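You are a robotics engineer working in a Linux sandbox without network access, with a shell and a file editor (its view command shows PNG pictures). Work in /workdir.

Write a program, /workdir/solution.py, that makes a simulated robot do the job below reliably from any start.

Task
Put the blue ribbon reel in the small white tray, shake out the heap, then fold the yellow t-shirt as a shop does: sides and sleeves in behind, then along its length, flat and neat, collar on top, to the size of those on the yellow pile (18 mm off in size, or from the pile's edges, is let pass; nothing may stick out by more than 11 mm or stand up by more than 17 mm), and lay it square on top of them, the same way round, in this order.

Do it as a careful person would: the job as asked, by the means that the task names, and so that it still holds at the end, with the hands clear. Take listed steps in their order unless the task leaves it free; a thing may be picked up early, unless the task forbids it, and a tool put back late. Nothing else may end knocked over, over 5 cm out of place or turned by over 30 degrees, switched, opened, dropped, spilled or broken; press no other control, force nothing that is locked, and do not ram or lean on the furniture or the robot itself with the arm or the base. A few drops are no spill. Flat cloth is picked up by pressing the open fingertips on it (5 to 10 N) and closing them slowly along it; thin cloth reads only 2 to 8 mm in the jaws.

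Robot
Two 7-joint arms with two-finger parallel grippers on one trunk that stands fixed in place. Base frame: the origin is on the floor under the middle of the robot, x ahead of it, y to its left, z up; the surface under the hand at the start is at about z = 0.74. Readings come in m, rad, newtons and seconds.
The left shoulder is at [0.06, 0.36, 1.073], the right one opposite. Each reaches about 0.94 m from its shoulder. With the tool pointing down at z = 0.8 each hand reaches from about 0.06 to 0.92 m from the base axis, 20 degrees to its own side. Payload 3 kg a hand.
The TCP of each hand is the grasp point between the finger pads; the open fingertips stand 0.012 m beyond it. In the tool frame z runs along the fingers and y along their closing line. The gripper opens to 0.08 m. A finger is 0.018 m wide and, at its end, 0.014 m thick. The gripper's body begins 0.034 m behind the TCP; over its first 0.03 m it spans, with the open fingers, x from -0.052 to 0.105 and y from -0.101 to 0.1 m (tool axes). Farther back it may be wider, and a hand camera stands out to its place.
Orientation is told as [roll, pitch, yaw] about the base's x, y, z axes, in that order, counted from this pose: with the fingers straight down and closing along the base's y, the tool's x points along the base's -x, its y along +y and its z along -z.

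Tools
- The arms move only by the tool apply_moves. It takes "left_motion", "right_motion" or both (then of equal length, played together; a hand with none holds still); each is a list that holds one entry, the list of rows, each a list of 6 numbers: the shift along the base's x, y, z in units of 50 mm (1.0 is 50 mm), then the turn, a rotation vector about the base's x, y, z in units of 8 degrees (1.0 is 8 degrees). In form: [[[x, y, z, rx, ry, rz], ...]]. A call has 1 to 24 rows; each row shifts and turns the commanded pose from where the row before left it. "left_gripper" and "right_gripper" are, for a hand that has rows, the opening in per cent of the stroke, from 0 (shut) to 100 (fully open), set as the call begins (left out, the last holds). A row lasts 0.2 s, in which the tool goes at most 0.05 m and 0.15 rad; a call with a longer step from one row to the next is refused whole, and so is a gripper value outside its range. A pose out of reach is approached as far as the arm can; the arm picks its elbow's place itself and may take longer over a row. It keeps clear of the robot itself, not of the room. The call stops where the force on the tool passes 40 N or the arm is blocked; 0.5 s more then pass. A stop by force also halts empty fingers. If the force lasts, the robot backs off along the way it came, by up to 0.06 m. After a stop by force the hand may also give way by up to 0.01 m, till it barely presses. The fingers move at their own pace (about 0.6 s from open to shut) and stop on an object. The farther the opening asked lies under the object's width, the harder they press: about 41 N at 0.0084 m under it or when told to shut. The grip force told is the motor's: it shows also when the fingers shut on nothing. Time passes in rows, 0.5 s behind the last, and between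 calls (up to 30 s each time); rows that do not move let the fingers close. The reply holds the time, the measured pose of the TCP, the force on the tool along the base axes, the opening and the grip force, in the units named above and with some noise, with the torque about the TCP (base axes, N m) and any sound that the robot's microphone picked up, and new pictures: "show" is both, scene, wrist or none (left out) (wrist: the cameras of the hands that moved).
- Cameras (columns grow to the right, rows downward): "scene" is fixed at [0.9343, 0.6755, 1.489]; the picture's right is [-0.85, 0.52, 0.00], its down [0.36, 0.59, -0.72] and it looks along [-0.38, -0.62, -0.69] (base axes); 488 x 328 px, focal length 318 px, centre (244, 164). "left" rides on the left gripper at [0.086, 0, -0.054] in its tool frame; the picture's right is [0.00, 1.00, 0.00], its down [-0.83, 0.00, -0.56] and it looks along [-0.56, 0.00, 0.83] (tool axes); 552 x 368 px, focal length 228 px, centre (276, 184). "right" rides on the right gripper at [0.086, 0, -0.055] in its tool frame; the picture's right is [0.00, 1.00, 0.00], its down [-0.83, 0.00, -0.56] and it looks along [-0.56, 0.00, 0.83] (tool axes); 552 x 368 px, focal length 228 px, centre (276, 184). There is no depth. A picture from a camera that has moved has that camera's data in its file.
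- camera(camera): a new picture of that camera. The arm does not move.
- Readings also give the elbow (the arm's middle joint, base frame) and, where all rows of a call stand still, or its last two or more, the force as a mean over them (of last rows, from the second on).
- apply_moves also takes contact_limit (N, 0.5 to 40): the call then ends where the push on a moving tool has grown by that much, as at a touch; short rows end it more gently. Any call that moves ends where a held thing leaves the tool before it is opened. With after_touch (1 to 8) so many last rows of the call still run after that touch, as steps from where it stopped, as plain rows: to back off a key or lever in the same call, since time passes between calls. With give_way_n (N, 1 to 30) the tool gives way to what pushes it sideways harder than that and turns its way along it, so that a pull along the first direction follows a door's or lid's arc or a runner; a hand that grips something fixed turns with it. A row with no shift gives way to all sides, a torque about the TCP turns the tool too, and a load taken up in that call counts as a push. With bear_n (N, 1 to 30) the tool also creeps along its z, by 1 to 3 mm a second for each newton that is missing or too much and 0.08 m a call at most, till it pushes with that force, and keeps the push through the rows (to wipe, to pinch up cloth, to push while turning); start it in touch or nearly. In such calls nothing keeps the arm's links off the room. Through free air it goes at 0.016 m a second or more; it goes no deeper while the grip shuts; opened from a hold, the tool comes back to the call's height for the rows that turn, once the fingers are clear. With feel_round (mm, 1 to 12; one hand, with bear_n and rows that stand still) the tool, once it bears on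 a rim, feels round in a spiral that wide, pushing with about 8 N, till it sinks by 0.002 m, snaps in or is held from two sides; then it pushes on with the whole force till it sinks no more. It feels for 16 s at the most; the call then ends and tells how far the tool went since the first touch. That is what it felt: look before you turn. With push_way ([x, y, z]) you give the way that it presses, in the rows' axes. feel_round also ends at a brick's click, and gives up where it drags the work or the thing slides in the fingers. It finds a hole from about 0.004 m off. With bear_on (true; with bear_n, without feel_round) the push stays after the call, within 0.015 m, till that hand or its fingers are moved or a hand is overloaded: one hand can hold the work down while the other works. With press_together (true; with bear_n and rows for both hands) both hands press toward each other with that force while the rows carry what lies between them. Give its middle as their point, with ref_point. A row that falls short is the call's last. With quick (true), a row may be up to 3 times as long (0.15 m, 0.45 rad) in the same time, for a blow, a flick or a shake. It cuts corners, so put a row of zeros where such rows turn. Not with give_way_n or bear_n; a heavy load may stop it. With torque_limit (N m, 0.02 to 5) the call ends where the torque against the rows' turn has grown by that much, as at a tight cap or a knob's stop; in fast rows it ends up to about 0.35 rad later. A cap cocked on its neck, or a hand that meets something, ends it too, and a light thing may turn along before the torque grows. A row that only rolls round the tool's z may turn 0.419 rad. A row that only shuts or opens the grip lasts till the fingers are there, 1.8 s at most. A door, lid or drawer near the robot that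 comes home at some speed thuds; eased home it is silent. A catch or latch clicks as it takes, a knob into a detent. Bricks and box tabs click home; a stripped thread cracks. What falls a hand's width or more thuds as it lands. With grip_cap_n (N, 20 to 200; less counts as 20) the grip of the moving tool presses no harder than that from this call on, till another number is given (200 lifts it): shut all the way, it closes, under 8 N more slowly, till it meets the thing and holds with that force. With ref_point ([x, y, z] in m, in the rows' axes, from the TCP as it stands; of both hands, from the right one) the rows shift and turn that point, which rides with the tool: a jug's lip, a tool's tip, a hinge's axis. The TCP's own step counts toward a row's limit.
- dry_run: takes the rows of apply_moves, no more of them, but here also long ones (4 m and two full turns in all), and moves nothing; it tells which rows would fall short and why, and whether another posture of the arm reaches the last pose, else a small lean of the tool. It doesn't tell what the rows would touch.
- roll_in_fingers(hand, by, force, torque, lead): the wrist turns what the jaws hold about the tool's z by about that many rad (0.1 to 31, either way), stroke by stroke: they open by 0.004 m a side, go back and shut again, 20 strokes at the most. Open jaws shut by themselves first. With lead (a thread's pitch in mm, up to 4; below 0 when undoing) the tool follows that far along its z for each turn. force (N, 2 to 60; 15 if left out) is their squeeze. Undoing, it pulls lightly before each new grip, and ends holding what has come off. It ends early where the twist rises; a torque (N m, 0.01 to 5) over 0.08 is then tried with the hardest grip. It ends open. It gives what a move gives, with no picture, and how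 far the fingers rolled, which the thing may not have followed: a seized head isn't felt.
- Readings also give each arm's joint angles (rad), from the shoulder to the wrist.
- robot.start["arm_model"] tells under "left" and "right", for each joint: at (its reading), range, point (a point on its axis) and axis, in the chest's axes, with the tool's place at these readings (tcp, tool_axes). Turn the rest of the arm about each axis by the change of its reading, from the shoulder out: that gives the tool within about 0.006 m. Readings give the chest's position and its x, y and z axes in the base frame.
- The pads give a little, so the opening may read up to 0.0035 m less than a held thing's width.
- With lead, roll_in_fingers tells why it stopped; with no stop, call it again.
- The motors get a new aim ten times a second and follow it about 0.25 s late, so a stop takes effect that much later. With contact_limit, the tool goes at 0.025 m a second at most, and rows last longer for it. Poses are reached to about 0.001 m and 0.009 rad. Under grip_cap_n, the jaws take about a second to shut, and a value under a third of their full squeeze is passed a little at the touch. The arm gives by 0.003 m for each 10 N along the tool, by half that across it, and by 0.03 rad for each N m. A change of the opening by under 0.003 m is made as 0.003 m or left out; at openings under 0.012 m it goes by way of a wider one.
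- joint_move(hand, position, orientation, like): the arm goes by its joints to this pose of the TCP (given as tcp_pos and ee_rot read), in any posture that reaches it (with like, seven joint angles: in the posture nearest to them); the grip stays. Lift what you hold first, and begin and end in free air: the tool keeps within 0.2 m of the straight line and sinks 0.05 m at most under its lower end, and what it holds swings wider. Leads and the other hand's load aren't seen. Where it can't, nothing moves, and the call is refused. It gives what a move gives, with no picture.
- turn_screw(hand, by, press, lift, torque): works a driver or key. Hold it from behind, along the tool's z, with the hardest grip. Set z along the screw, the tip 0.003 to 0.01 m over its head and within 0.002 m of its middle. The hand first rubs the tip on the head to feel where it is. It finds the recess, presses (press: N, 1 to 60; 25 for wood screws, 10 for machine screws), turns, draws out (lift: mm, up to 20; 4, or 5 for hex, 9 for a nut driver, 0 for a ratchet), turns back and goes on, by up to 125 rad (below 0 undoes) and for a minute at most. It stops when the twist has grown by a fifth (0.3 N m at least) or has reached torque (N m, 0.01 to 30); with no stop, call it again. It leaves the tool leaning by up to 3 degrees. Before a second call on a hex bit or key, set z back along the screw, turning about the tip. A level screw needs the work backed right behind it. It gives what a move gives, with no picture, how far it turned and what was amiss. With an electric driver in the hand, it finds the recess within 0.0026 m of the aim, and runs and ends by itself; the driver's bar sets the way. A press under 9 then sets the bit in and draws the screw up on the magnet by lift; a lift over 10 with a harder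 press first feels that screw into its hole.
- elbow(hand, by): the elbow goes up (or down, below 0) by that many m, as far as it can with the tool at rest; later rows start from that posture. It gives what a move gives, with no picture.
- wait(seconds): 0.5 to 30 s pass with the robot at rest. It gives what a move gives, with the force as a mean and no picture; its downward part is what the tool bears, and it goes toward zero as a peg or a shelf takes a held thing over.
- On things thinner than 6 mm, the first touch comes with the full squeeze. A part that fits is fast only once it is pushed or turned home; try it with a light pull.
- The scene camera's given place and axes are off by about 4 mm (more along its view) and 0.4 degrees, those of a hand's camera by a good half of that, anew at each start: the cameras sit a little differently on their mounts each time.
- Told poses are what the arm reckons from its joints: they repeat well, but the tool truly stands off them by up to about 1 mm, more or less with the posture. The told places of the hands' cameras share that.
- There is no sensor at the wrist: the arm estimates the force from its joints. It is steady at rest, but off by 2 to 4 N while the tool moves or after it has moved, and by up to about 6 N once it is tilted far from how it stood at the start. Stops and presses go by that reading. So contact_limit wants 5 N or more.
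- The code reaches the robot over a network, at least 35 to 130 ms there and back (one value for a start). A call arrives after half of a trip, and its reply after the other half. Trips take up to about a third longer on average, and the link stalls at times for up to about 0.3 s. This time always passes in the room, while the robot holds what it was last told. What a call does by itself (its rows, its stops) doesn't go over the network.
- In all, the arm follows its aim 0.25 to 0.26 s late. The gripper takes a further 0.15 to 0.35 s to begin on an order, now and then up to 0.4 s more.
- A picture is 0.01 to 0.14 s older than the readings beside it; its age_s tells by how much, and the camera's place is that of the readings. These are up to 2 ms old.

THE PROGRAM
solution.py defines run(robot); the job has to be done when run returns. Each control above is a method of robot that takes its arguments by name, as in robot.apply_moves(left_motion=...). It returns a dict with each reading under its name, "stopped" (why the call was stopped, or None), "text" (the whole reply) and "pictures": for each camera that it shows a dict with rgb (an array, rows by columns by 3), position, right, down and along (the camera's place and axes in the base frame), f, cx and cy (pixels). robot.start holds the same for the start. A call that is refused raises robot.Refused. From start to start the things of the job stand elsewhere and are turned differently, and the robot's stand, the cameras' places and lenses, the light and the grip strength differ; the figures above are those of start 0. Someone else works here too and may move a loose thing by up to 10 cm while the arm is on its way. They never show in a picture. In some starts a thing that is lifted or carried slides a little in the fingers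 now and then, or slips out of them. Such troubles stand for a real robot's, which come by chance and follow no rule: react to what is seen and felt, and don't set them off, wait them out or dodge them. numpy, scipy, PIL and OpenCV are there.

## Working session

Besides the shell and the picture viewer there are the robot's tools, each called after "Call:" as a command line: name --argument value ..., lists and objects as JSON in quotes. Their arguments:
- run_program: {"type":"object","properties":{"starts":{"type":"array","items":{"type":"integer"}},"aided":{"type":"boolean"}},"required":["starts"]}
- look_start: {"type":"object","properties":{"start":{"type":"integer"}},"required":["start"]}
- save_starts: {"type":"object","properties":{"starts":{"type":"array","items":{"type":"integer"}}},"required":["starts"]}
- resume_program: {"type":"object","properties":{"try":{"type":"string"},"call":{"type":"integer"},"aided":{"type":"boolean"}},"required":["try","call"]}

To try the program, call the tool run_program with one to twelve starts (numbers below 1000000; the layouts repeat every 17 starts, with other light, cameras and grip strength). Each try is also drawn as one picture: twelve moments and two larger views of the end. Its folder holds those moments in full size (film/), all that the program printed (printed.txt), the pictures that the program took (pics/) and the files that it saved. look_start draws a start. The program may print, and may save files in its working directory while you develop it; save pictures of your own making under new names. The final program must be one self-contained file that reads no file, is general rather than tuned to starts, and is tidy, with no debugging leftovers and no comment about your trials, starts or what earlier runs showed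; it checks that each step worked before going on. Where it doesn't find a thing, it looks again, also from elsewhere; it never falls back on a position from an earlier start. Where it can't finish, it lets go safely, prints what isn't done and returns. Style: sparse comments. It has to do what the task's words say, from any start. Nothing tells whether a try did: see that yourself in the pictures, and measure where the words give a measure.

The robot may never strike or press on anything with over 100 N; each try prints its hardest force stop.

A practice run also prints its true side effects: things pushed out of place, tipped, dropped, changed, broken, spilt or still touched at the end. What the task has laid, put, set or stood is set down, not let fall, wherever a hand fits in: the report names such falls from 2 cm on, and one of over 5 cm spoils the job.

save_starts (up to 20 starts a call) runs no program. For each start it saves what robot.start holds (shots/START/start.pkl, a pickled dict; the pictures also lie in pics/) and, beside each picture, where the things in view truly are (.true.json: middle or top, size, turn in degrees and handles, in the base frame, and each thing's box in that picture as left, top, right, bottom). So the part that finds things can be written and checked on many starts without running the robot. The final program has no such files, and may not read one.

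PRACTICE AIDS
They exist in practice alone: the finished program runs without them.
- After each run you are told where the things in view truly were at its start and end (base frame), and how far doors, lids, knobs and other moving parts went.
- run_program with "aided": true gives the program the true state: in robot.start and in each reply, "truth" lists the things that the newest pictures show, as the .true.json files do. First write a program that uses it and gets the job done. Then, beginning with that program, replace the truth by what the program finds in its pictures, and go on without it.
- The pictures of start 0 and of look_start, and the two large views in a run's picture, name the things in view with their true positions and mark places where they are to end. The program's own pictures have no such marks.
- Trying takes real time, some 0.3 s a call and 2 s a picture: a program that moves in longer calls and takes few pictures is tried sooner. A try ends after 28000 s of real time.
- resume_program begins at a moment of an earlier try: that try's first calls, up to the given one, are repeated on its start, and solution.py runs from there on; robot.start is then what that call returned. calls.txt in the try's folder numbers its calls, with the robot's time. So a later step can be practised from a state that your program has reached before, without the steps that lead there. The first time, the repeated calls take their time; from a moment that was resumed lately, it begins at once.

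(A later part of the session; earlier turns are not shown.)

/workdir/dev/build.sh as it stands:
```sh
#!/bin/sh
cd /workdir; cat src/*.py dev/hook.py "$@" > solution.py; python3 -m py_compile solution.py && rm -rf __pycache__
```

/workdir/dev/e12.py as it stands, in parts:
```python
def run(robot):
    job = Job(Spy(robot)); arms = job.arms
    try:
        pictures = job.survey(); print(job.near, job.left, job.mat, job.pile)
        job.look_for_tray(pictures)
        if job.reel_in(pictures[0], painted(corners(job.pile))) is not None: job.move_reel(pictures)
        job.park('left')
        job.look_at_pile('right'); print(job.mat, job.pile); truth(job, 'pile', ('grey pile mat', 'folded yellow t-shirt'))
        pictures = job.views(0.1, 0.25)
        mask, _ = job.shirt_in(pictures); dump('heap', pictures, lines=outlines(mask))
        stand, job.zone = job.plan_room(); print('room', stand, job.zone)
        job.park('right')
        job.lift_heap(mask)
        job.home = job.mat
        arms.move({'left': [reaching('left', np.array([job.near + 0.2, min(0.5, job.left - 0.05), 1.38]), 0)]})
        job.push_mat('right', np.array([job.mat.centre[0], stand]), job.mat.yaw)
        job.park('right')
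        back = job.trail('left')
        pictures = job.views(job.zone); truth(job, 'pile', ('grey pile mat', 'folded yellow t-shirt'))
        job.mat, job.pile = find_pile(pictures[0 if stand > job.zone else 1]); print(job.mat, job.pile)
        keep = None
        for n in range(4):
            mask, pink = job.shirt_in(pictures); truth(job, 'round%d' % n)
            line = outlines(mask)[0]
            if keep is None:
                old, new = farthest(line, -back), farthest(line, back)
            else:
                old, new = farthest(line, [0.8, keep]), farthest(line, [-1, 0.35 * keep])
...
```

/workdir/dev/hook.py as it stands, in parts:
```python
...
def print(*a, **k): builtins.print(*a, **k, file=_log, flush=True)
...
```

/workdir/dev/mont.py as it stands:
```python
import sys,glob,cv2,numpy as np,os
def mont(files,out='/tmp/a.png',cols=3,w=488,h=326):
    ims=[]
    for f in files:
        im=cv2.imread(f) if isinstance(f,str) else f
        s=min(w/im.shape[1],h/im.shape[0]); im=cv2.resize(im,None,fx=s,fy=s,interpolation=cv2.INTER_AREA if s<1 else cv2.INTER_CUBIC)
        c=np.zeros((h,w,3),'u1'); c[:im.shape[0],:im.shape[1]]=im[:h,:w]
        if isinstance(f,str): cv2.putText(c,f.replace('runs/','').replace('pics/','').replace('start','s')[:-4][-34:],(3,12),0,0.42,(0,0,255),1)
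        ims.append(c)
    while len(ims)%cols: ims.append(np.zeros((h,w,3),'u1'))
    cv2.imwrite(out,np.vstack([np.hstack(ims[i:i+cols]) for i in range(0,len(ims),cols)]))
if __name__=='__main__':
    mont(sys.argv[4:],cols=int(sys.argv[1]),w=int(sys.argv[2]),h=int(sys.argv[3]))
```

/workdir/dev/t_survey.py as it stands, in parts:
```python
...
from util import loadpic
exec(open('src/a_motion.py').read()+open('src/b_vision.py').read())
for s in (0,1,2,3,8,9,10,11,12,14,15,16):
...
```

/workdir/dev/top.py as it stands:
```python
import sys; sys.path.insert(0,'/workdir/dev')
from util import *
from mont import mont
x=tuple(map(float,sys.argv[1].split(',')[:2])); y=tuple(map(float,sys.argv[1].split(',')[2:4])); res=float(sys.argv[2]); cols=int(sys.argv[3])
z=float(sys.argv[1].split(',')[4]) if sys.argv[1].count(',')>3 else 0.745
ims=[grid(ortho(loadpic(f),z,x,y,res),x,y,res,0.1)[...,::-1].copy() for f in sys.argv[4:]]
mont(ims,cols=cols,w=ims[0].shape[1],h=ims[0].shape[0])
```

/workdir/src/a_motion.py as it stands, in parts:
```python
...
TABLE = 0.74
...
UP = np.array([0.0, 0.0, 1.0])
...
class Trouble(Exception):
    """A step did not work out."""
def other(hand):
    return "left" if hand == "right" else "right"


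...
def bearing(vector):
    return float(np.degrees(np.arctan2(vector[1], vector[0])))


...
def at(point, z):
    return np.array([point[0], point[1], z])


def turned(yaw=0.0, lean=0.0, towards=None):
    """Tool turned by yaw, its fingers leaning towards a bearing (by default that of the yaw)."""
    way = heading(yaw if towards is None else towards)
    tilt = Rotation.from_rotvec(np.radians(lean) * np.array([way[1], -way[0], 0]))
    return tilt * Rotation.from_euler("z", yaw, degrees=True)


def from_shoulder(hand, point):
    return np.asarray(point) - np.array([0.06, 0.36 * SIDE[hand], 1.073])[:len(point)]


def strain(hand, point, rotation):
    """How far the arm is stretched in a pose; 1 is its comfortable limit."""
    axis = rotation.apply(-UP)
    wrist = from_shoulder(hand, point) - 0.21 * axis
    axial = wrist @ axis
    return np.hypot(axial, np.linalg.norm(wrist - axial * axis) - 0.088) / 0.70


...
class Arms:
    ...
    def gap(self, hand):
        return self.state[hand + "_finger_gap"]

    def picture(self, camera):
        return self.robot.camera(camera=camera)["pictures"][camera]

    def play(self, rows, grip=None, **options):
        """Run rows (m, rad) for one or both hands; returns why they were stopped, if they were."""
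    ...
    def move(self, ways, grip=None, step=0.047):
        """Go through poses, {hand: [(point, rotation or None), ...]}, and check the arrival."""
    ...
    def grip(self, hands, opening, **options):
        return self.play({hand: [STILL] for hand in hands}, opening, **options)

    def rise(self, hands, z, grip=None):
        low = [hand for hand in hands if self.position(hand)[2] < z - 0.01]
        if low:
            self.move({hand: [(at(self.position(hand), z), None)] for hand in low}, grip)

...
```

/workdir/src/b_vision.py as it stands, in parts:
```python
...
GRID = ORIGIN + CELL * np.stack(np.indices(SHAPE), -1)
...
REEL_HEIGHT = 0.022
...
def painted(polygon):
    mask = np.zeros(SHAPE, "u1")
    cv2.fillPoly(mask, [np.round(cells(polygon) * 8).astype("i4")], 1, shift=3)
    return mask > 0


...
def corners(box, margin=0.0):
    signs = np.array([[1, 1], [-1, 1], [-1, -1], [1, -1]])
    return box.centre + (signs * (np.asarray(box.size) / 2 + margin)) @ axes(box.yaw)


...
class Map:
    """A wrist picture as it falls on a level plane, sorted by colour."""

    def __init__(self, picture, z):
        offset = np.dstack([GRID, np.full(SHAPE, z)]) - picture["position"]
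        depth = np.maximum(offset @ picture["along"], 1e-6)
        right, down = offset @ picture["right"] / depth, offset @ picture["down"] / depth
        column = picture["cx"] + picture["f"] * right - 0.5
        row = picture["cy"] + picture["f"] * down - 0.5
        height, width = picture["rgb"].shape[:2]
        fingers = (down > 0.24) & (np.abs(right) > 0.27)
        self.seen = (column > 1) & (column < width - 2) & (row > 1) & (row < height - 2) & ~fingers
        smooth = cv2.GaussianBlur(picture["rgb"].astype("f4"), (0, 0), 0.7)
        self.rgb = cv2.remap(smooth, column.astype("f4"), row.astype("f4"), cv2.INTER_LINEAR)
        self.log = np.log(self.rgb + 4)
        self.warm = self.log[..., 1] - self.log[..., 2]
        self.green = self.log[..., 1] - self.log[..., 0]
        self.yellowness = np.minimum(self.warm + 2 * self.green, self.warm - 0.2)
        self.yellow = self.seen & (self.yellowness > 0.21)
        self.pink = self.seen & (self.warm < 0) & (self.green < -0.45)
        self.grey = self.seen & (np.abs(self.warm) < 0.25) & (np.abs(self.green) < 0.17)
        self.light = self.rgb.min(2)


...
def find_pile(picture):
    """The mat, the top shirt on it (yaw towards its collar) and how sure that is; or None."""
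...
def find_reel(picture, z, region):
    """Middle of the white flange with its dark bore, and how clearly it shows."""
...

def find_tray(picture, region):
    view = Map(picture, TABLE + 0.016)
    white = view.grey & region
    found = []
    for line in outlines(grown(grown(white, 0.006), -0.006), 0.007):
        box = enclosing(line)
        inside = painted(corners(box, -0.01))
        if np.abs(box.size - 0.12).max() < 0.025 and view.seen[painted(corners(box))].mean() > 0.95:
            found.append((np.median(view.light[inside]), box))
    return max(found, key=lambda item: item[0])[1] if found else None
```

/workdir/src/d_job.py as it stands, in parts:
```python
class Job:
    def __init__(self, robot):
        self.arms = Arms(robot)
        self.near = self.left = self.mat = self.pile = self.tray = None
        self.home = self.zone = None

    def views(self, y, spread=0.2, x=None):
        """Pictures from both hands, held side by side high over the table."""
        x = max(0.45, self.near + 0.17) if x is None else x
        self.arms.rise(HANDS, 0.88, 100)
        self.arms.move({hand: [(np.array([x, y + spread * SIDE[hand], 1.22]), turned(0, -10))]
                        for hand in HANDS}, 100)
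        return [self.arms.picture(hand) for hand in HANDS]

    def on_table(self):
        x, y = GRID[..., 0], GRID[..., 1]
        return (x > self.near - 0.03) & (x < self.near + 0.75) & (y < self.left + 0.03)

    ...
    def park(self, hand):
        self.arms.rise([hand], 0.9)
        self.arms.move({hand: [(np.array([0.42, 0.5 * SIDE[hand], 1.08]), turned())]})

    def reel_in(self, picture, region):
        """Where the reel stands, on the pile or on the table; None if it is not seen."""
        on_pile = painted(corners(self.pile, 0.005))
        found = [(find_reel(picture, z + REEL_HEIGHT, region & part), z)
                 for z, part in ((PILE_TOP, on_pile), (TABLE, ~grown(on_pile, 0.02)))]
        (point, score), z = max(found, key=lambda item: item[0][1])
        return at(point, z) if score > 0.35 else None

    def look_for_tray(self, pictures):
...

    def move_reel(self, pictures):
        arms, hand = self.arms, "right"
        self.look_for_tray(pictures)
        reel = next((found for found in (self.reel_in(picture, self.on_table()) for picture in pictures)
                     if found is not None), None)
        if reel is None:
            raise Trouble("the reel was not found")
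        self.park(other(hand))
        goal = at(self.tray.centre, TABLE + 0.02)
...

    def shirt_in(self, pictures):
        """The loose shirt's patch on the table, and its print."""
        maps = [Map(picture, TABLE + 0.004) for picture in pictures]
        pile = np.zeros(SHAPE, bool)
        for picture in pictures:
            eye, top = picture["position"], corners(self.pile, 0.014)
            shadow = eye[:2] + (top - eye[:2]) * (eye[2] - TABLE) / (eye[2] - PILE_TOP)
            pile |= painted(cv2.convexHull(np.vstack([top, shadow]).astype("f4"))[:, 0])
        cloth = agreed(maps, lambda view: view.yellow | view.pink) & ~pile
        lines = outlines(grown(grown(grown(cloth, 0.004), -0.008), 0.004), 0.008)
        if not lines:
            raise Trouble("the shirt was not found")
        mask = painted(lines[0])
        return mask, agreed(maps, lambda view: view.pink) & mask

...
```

```bash
cd /workdir; python3 - <<'E'
s=open('src/d_job.py').read()
a=s.index("    def move_reel(self, pictures):"); b=s.index("    def shirt_in(self")
s=s[:a]+'''    def pick_reel(self, hand, reel, lean):
        arms = self.arms
        for height in (0.13, 0.05, 0.05, 0.05):
            rotation = turned(bearing(from_shoulder(hand, reel)), lean)
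            arms.move({hand: [(reel + rotation.apply(UP) * height + 0.015 * UP, rotation)]}, 100)
            seen = self.reel_in(arms.picture(hand), np.linalg.norm(GRID - reel[:2], axis=2) < 0.16)
            if seen is None:
                raise Trouble("the reel was lost from sight")
            moved, reel = np.linalg.norm(seen - reel), seen
            if height < 0.1 and moved < 0.01:
                break
        arms.move({hand: [(reel + rotation.apply(UP) * height + 0.015 * UP, rotation)
                          for height in (0.03, 0)]}, step=0.025)
        arms.grip([hand], 0)
        if not 0.035 < arms.gap(hand) < 0.056:
            raise Trouble("the reel is not in the hand")

    def put_reel(self, hand, lean):
        arms = self.arms
        arms.rise([hand], 0.9)
        for _ in range(4):
            goal = at(self.tray.centre, TABLE + 0.019)
            rotation = turned(bearing(from_shoulder(hand, goal)), lean)
            arms.move({hand: [(goal + rotation.apply(UP) * 0.14, rotation)]})
            self.tray = find_tray(arms.picture(hand), np.linalg.norm(GRID - goal[:2], axis=2) < 0.25,
                                  held=True) or self.tray
            goal = at(self.tray.centre, goal[2])
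            arms.move({hand: [(goal + rotation.apply(UP) * 0.05, rotation)]})
            view = Map(arms.picture(hand), TABLE + 0.016, held=True)
            if view.grey[view.seen & painted(corners(self.tray, -0.012))].mean() > 0.8:
                break
        else:
            raise Trouble("the tray was lost from sight")
        arms.move({hand: [(goal + 0.012 * UP, rotation)]}, step=0.025)
        arms.play({hand: [np.r_[-0.004 * UP, 0, 0, 0]] * 5}, contact_limit=5)
        arms.grip([hand], 80)
        arms.move({hand: [(goal + rotation.apply(UP) * 0.16, rotation)]})

    def reel_in_tray(self, picture):
        return find_reel(picture, TABLE + 0.004 + REEL_HEIGHT, painted(corners(self.tray, -0.02)))[1] > 0.35

    def move_reel(self, pictures):
        hand = "right"
        for _ in range(5):
            self.look_for_tray(pictures)
            if any(map(self.reel_in_tray, pictures)):
                return
            found = [self.reel_in(picture, self.on_table()) for picture in pictures]
            reel = next((point for point in found if point is not None), None)
            try:
                if reel is None:
                    raise Trouble("the reel was not found")
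                goal = at(self.tray.centre, TABLE + 0.02)
                out = bearing(from_shoulder(hand, goal))
                lean = next((lean for lean in range(0, 18, 2) if strain(hand, goal, turned(out, lean)) < 0.97), 18)
                self.park(other(hand))
                self.pick_reel(hand, reel, lean)
                self.put_reel(hand, lean)
                if self.reel_in_tray(self.arms.picture(hand)):
                    return
            except Trouble as trouble:
                print("Trying the reel again:", trouble)
            pictures = self.views(-0.1, 0.28)
        raise Trouble("the reel is not in the tray")

'''+s[b:]
open('src/d_job.py','w').write(s)
s=open('src/b_vision.py').read()
s=s.replace("def __init__(self, picture, z):","def __init__(self, picture, z, held=False):")
s=s.replace("fingers = (down > 0.24) & (np.abs(right) > 0.27)","fingers = down > 0.07 if held else (down > 0.24) & (np.abs(right) > 0.27)")
s=s.replace("def find_tray(picture, region):\n    view = Map(picture, TABLE + 0.016)","def find_tray(picture, region, held=False):\n    view = Map(picture, TABLE + 0.016, held)")
s=s.replace("painted(corners(box))].mean() > 0.95","painted(corners(box))].mean() > 0.9")
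open('src/b_vision.py','w').write(s)
s=open('dev/e12.py').read()
a=s.index("        job.look_for_tray(pictures)"); b=s.index("        job.look_at_pile")
s=s[:a]+"        job.move_reel(pictures)\n"+s[b:]
s=s.replace("job.mat, job.pile = find_pile(pictures[0 if stand > job.zone else 1]);","job.mat, job.pile = find_pile(pictures[0 if stand > job.zone else 1]) or (job.mat, job.pile);")
open('dev/e12.py','w').write(s)
E
dev/build.sh dev/e12.py
```

```text
(no output)
```

Call:
run_program --starts '[16,9,3,10]' --aided true

```text
start 16: the program ran to its end; ended at 104 s after 53 calls; force stops 0; side effects: tee board was pushed out of place; class tee is still touched; picture: runs/015_start16/film.png
truly, at the start (base frame, m): blue ribbon reel middle [0.537, -0.034, 0.8], turned -64.0 degrees; small white tray top [0.728, -0.524, 0.744], turned -120.0 degrees; yellow t-shirt middle [0.8, 0.366, 0.775], its own corners (two of the hem, then the upper outer ends) [[0.861, 0.388, 0.741], [0.808, 0.343, 0.741], [0.697, 0.382, 0.742], [0.778, 0.406, 0.741]], the middle of its top edge [0.785, 0.388, 0.817], 17% lying open; folded yellow t-shirt middle [0.596, -0.005, 0.779], turned -63.0 degrees; folded yellow t-shirt middle [0.602, -0.001, 0.758], turned -65.0 degrees; grey pile mat middle [0.599, -0.003, 0.744], turned -64.0 degrees
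truly, at the end (base frame, m): blue ribbon reel middle [0.725, -0.525, 0.755], turned -112.0 degrees; small white tray top [0.728, -0.524, 0.744], turned -120.0 degrees; yellow t-shirt middle [0.488, 0.131, 1.014], its own corners (two of the hem, then the upper outer ends) [[0.471, 0.141, 0.768], [0.527, 0.128, 0.95], [0.488, 0.159, 1.257], [0.511, 0.086, 0.784]], the middle of its top edge [0.485, 0.198, 1.02], 9% lying open

start 9: the program ran to its end; ended at 212 s after 98 calls; force stops 0; side effects: tee board was pushed out of place; picture: runs/015_start9/film.png
truly, at the start (base frame, m): blue ribbon reel middle [0.393, 0.111, 0.8], turned -94.0 degrees; small white tray top [0.628, -0.473, 0.744], turned -113.0 degrees; yellow t-shirt middle [0.504, -0.203, 0.776], its own corners (two of the hem, then the upper outer ends) [[0.431, -0.199, 0.743], [0.516, -0.181, 0.76], [0.52, -0.304, 0.741], [0.45, -0.126, 0.741]], the middle of its top edge [0.597, -0.251, 0.742], 17% lying open; folded yellow t-shirt middle [0.459, 0.105, 0.779], turned -94.0 degrees; grey pile mat middle [0.463, 0.105, 0.744], turned -94.0 degrees; small white tray middle [0.628, -0.473, 0.75], turned -113.0 degrees; blue linen napkin middle [0.627, -0.76, 0.76], its own corners [[0.615, -0.762, 0.741], [0.555, -0.816, 0.741], [0.644, -0.792, 0.787], [0.743, -0.737, 0.741]], 16% lying open
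truly, at the end (base frame, m): blue ribbon reel middle [0.629, -0.476, 0.755], turned -156.0 degrees; small white tray top [0.628, -0.473, 0.744], turned -113.0 degrees; yellow t-shirt middle [0.634, -0.037, 0.746], its own corners (two of the hem, then the upper outer ends) [[0.417, -0.183, 0.745], [0.395, 0.126, 0.746], [0.771, 0.195, 0.756], [0.724, -0.295, 0.748]], the middle of its top edge [0.659, -0.026, 0.746], 71% lying open

start 3: the program ran to its end; ended at 203 s after 94 calls; force stops 0; side effects: tee board was pushed out of place; picture: runs/015_start3/film.png
truly, at the start (base frame, m): blue ribbon reel middle [0.402, -0.228, 0.8], turned -72.0 degrees; small white tray top [0.639, -0.71, 0.744], turned -63.0 degrees; yellow t-shirt middle [0.707, 0.171, 0.775], its own corners (two of the hem, then the upper outer ends) [[0.768, 0.194, 0.741], [0.715, 0.148, 0.741], [0.603, 0.185, 0.742], [0.684, 0.211, 0.741]], the middle of its top edge [0.692, 0.193, 0.817], 17% lying open; folded yellow t-shirt middle [0.465, -0.207, 0.779], turned -71.0 degrees; folded yellow t-shirt middle [0.472, -0.199, 0.758], turned -73.0 degrees; grey pile mat middle [0.468, -0.206, 0.744], turned -72.0 degrees; small white tray middle [0.639, -0.71, 0.75], turned -63.0 degrees
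truly, at the end (base frame, m): blue ribbon reel middle [0.64, -0.709, 0.755], turned -124.0 degrees; small white tray top [0.64, -0.71, 0.744], turned -63.0 degrees; yellow t-shirt middle [0.634, 0.004, 0.747], its own corners (two of the hem, then the upper outer ends) [[0.426, 0.165, 0.745], [0.417, -0.162, 0.743], [0.731, -0.246, 0.753], [0.763, 0.235, 0.762]], the middle of its top edge [0.663, 0.017, 0.746], 69% lying open

start 10: the program ran to its end; ended at 60 s after 37 calls; force stops 1, the hardest at 40 N; side effects: class tee is still touched; picture: runs/015_start10/film.png
truly, at the start (base frame, m): blue ribbon reel middle [0.557, 0.052, 0.8], turned -113.0 degrees; small white tray top [0.715, -0.567, 0.744], turned -56.0 degrees; yellow t-shirt middle [0.794, 0.329, 0.775], its own corners (two of the hem, then the upper outer ends) [[0.854, 0.355, 0.741], [0.804, 0.307, 0.741], [0.69, 0.338, 0.742], [0.769, 0.368, 0.741]], the middle of its top edge [0.778, 0.35, 0.817], 17% lying open; folded yellow t-shirt middle [0.618, 0.026, 0.779], turned -112.0 degrees; folded yellow t-shirt middle [0.624, 0.027, 0.758], turned -114.0 degrees; grey pile mat middle [0.621, 0.025, 0.744], turned -113.0 degrees
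truly, at the end (base frame, m): blue ribbon reel middle [0.713, -0.567, 0.755], turned -170.0 degrees; small white tray top [0.715, -0.567, 0.744], turned -56.0 degrees; yellow t-shirt middle [0.576, 0.383, 1.129], its own corners (two of the hem, then the upper outer ends) [[0.555, 0.375, 0.888], [0.541, 0.416, 1.066], [0.533, 0.378, 1.358], [0.638, 0.374, 0.907]], the middle of its top edge [0.531, 0.43, 1.14], 8% lying open; grey pile mat middle [0.631, 0.05, 0.744], turned -112.0 degrees; folded yellow t-shirt middle [0.634, 0.051, 0.758], turned -113.0 degrees; folded yellow t-shirt middle [0.628, 0.051, 0.779], turned -112.0 degrees
```

```bash
cd /workdir; for s in 16 9 3 10; do echo "== $s"; grep -v '^  #' runs/015_start$s/log.txt | cut -c1-250; tail -4 runs/015_start$s/log.txt | grep '^  #' | cut -c1-400; done; python3 dev/mont.py 4 480 378 runs/015_start*/v*round*.png
```

```text
== 16
0.35 0.482 Box(centre=array([ 0.60269709, -0.00692587]), yaw=26.053495407104492, size=array([0.30365391, 0.25246597])) Box(centre=array([ 0.59214317, -0.01587202]), yaw=27.758554458618164, size=array([0.23566771, 0.20520788]))
Box(centre=array([ 0.60251487, -0.00505686]), yaw=25.974397659301758, size=array([0.30261382, 0.25286972])) Box(centre=array([ 0.59732067, -0.00942531]), yaw=27.149694442749023, size=array([0.23057682, 0.20634638]))
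TRUE pile folded yellow t-shirt {'centre': [0.596, -0.005, 0.779], 'yaw': -63.0} real 40
TRUE pile folded yellow t-shirt {'centre': [0.602, -0.001, 0.758], 'yaw': -65.0} real 40
TRUE pile grey pile mat {'centre': [0.599, -0.003, 0.744], 'yaw': -64.0} real 40
room 0.382 -0.0979314639824991
Box(centre=array([0.45049351, 0.30100132]), yaw=33.5412483215332, size=array([0.30483194, 0.25368011])) Box(centre=array([0.44935214, 0.2911394 ]), yaw=34.59230422973633, size=array([0.22811511, 0.20438387]))
TRUE round0 yellow t-shirt {'own_corners': [[0.487, -0.21, 0.742], [0.576, -0.064, 0.742], [0.711, 0.156, 0.753], [0.577, -0.266, 0.741]], 'neck': [0.646, -0.033, 0.741], 'lies_open': 0.36, 'top_z': 0.787, 'centre': [0.625, -0.07, 0.756]} real 365
TROUBLE the shirt slipped out of a hand
  #51 t=103.0 {'contact_limit': 7} l [0.489, 0.237, 1.267] [0, 0, -90] F[-1.2, 0.5, -0.5] g0.0056 stopped in row 6 (right hand): the held thing left the tool; the commanded pose is now the measured one stopped in row 6 (right hand): the held thing left the tool; the commanded pose is now the measured one
  #52 t=104.0 {} l [0.49, 0.168, 1.27] [0, 0, -90] F[-1.0, 0.7, -2.5] g0.0056 r [0.49, -0.364, 1.27] [0, 0, 90] F[1.6, -0.1, 0.1] g0.0000  
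  #53 camera scene
== 9
0.252 0.534 Box(centre=array([0.46513353, 0.10390292]), yaw=-4.014183044433594, size=array([0.3094495 , 0.26100725])) Box(centre=array([0.45570461, 0.10568308]), yaw=-3.1798324584960938, size=array([0.2310881, 0.2138924]))
Box(centre=array([0.46385787, 0.10301014]), yaw=-4.085609436035156, size=array([0.30052007, 0.25192957])) Box(centre=array([0.45672484, 0.10129555]), yaw=-2.0454177856445312, size=array([0.22863994, 0.20194269]))
TRUE pile folded yellow t-shirt {'centre': [0.459, 0.105, 0.779], 'yaw': -94.0} real 40
TRUE pile folded yellow t-shirt {'centre': [0.465, 0.103, 0.758], 'yaw': -95.0} real 40
TRUE pile grey pile mat {'centre': [0.463, 0.105, 0.744], 'yaw': -94.0} real 40
room 0.3963502367844295 -0.03999999999999998
Box(centre=array([0.47576516, 0.42673273]), yaw=-3.7314224243164062, size=array([0.3245714 , 0.32014595])) Box(centre=array([0.4755655 , 0.39339626]), yaw=-3.2704925537109375, size=array([0.23059526, 0.21302392]))
TRUE round0 yellow t-shirt {'own_corners': [[0.511, 0.035, 0.746], [0.461, -0.193, 0.752], [0.439, -0.101, 0.758], [0.666, 0.223, 0.741]], 'neck': [0.606, 0.002, 0.742], 'lies_open': 0.33, 'top_z': 0.795, 'centre': [0.554, 0.022, 0.757]} real 366
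width 0.5688010614800214
TRUE round1 yellow t-shirt {'own_corners': [[0.554, -0.067, 0.756], [0.727, -0.338, 0.755], [0.466, -0.136, 0.743], [0.734, 0.211, 0.751]], 'neck': [0.525, 0.117, 0.742], 'lies_open': 0.59, 'top_z': 0.771, 'centre': [0.644, -0.034, 0.747]} real 602
width 0.39570756548323716
TRUE round2 yellow t-shirt {'own_corners': [[0.482, -0.274, 0.751], [0.745, -0.242, 0.751], [0.715, 0.115, 0.757], [0.304, 0.016, 0.741]], 'neck': [0.496, 0.14, 0.742], 'lies_open': 0.77, 'top_z': 0.783, 'centre': [0.566, -0.027, 0.748]} real 797
width 0.4921056336343118
TRUE round3 yellow t-shirt {'own_corners': [[0.417, -0.183, 0.745], [0.395, 0.126, 0.746], [0.771, 0.195, 0.756], [0.724, -0.295, 0.748]], 'neck': [0.659, -0.026, 0.746], 'lies_open': 0.71, 'top_z': 0.778, 'centre': [0.634, -0.037, 0.746]} real 1070
  #96 t=211.7 {'left_gripper': 100.0, 'right_gripper': 100.0} l [0.451, 0.16, 1.221] [0, 10, 0] F[-2.0, 0.7, -0.9] g0.0800 r [0.451, -0.24, 1.219] [0, 10, 0] F[0.1, -0.1, 1.5] g0.0800  
  #97 camera left
  #98 camera right
== 3
0.25 0.28200000000000003 Box(centre=array([ 0.47346936, -0.20465501]), yaw=17.878679275512695, size=array([0.30423978, 0.2537685 ])) Box(centre=array([ 0.4659, -0.2087]), yaw=18.434947967529297, size=array([0.22831645, 0.20365068]))
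Box(centre=array([ 0.47215296, -0.20418825]), yaw=17.723247528076172, size=array([0.30208225, 0.25306088])) Box(centre=array([ 0.46574179, -0.20804256]), yaw=18.824695587158203, size=array([0.22759268, 0.20392994]))
TRUE pile folded yellow t-shirt {'centre': [0.465, -0.207, 0.779], 'yaw': -71.0} real 32
TRUE pile folded yellow t-shirt {'centre': [0.472, -0.199, 0.758], 'yaw': -73.0} real 32
TRUE pile grey pile mat {'centre': [0.468, -0.206, 0.744], 'yaw': -72.0} real 32
room -0.4446950648504824 0.0019049351329935016
Box(centre=array([ 0.53476923, -0.42784615]), yaw=17.650123596191406, size=array([0.3030304 , 0.26231448])) Box(centre=array([ 0.52440303, -0.42160959]), yaw=17.525583267211914, size=array([0.22705306, 0.21571044]))
TRUE round0 yellow t-shirt {'own_corners': [[0.377, -0.124, 0.742], [0.525, 0.0, 0.75], [0.666, 0.265, 0.749], [0.469, -0.166, 0.746]], 'neck': [0.574, 0.08, 0.742], 'lies_open': 0.36, 'top_z': 0.783, 'centre': [0.554, 0.043, 0.753]} real 354
width 0.5437029093414366
TRUE round1 yellow t-shirt {'own_corners': [[0.734, -0.305, 0.746], [0.557, -0.031, 0.757], [0.707, 0.197, 0.767], [0.46, -0.119, 0.741]], 'neck': [0.532, 0.145, 0.742], 'lies_open': 0.61, 'top_z': 0.786, 'centre': [0.65, -0.002, 0.745]} real 604
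width 0.37110207107608106
TRUE round2 yellow t-shirt {'own_corners': [[0.783, -0.191, 0.751], [0.542, -0.181, 0.742], [0.296, 0.037, 0.747], [0.727, 0.17, 0.752]], 'neck': [0.51, 0.205, 0.742], 'lies_open': 0.72, 'top_z': 0.771, 'centre': [0.571, 0.02, 0.747]} real 788
width 0.49570558461199554
TRUE round3 yellow t-shirt {'own_corners': [[0.426, 0.165, 0.745], [0.417, -0.162, 0.743], [0.731, -0.246, 0.753], [0.763, 0.235, 0.762]], 'neck': [0.663, 0.017, 0.746], 'lies_open': 0.69, 'top_z': 0.778, 'centre': [0.634, 0.004, 0.747]} real 1060
  #92 t=202.7 {'left_gripper': 100.0, 'right_gripper': 100.0} l [0.45, 0.202, 1.22] [0, 10, 0] F[-0.9, -0.5, 0.4] g0.0795 r [0.45, -0.198, 1.22] [0, 10, 0] F[0.7, -1.1, -0.3] g0.0798  
  #93 camera left
  #94 camera right
== 10
0.35 0.43000000000000016 Box(centre=array([0.62185986, 0.03083581]), yaw=-22.95409393310547, size=array([0.30280819, 0.25310569])) Box(centre=array([0.6092069 , 0.03551718]), yaw=-21.801353454589844, size=array([0.2336048, 0.2064932]))
Box(centre=array([0.6233448 , 0.02513794]), yaw=-23.198532104492188, size=array([0.30252985, 0.25263376])) Box(centre=array([0.61631037, 0.02527589]), yaw=-21.80145263671875, size=array([0.22989086, 0.20537908]))
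TRUE pile folded yellow t-shirt {'centre': [0.618, 0.026, 0.779], 'yaw': -112.0} real 34
TRUE pile folded yellow t-shirt {'centre': [0.624, 0.027, 0.758], 'yaw': -114.0} real 34
TRUE pile grey pile mat {'centre': [0.621, 0.025, 0.744], 'yaw': -113.0} real 34
room 0.3300000000000002 -0.1456896148520542
TROUBLE a move was stopped: stopped in row 3 (right hand): the force on the tool passed its limit at 40 N (the readings are from after the stop); the commanded pose is now the measured one
  #35 t=59.1 {} r [0.622, -0.12, 0.754] [0, -12, 67] F[-0.5, -6.0, 2.9] g0.0800  
  #36 t=60.3 {} r [0.623, -0.096, 0.754] [0, -12, 67] F[0.9, -0.5, 1.7] g0.0800 stopped in row 3 (right hand): the force on the tool passed its limit at 40 N (the readings are from after the stop); the commanded pose is now the measured one stops so far: 1, the hardest at 40 N / stopped in row 3 (right hand): the force on the tool passed its limit at 40 N (the readings are from after the stop); th
  #37 camera scene
```

View /tmp/a.png

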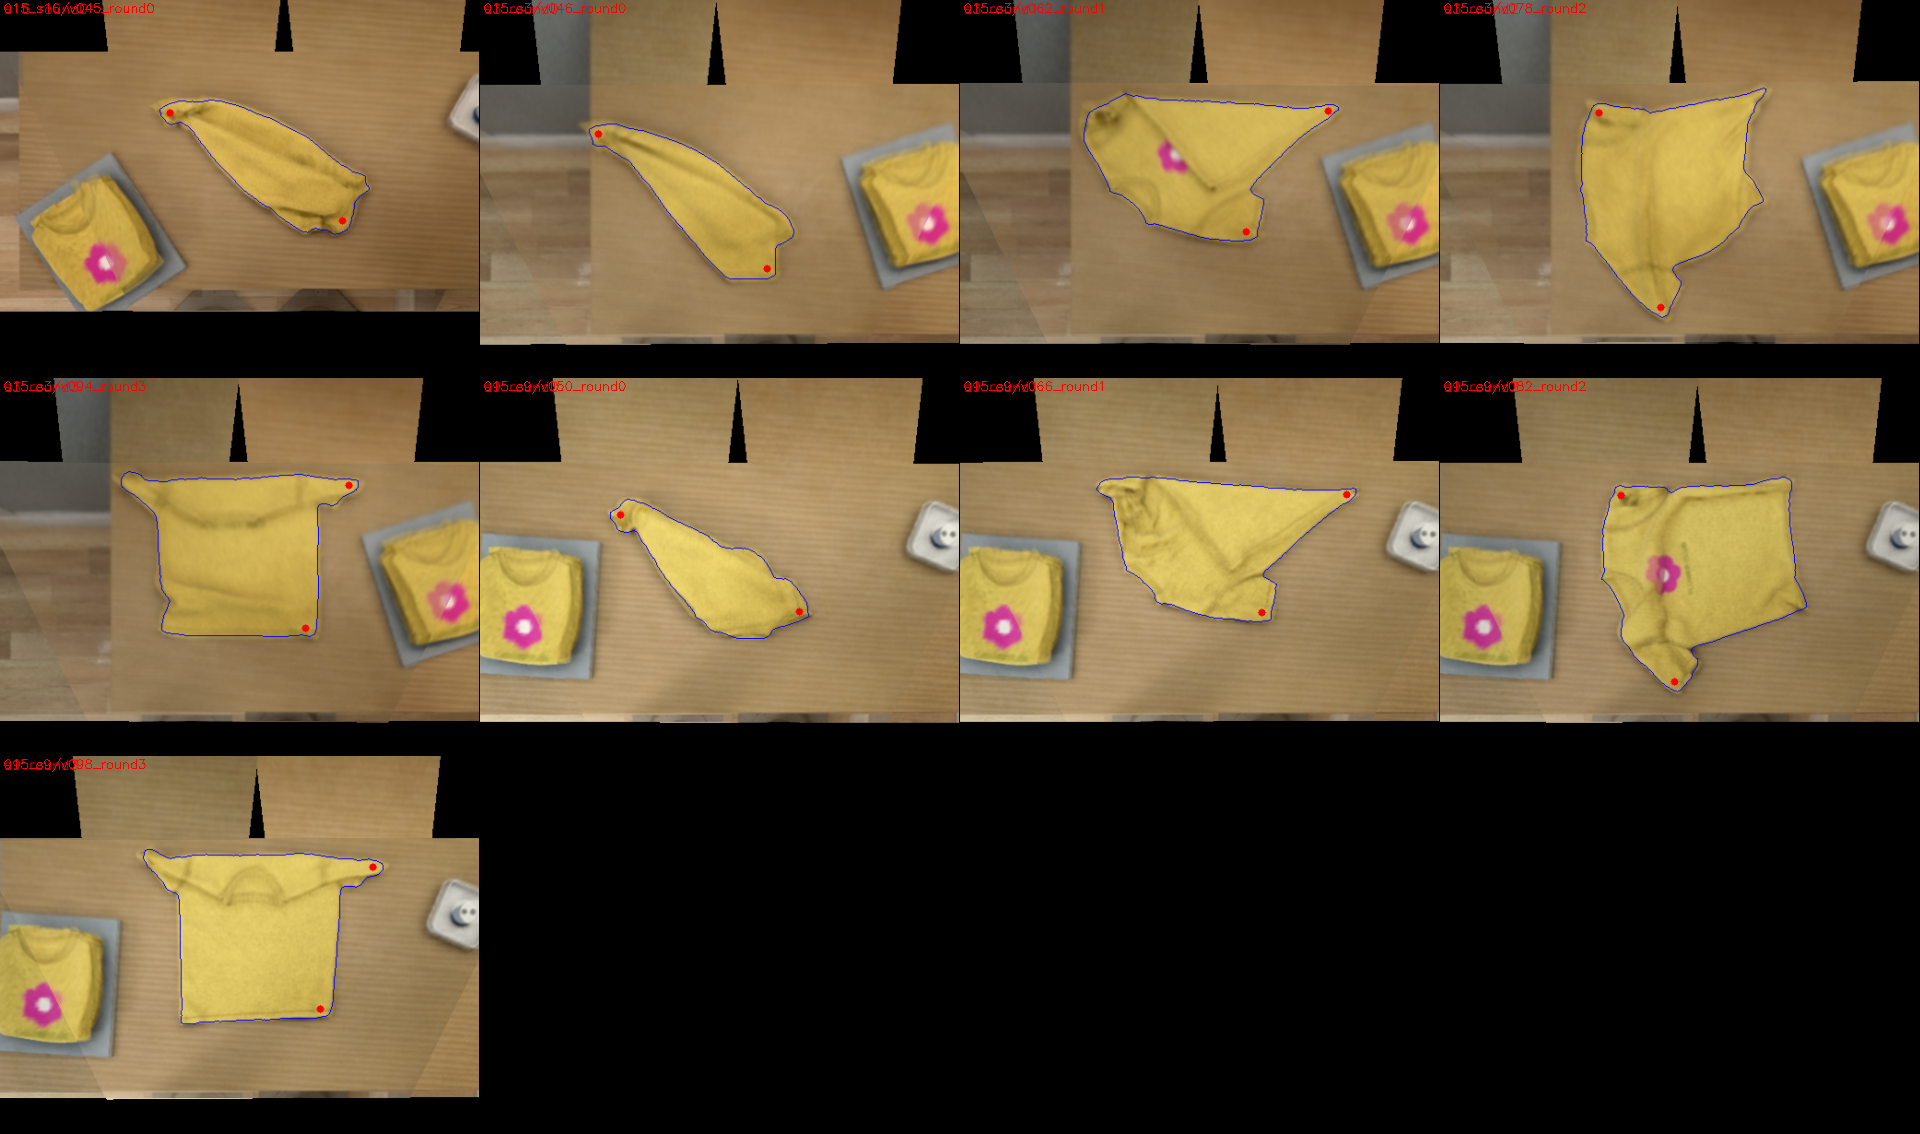

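```bash
cd /workdir; ls runs/015_start9/pics/*.png | tail -8; ls runs/015_start3/pics/*.png | tail -8; python3 dev/top.py 0.25,0.85,-0.36,0.3 0.001 3 $(ls runs/015_start9/pics/*_left.png | tail -3) $(ls runs/015_start3/pics/*_left.png | tail -3)
```

```text
runs/015_start9/pics/063_left.png
runs/015_start9/pics/064_right.png
runs/015_start9/pics/084_left.png
runs/015_start9/pics/085_right.png
runs/015_start9/pics/104_left.png
runs/015_start9/pics/105_right.png
runs/015_start9/pics/124_left.png
runs/015_start9/pics/125_right.png
runs/015_start3/pics/057_left.png
runs/015_start3/pics/058_right.png
runs/015_start3/pics/078_left.png
runs/015_start3/pics/079_right.png
runs/015_start3/pics/098_left.png
runs/015_start3/pics/099_right.png
runs/015_start3/pics/118_left.png
runs/015_start3/pics/119_right.png
```

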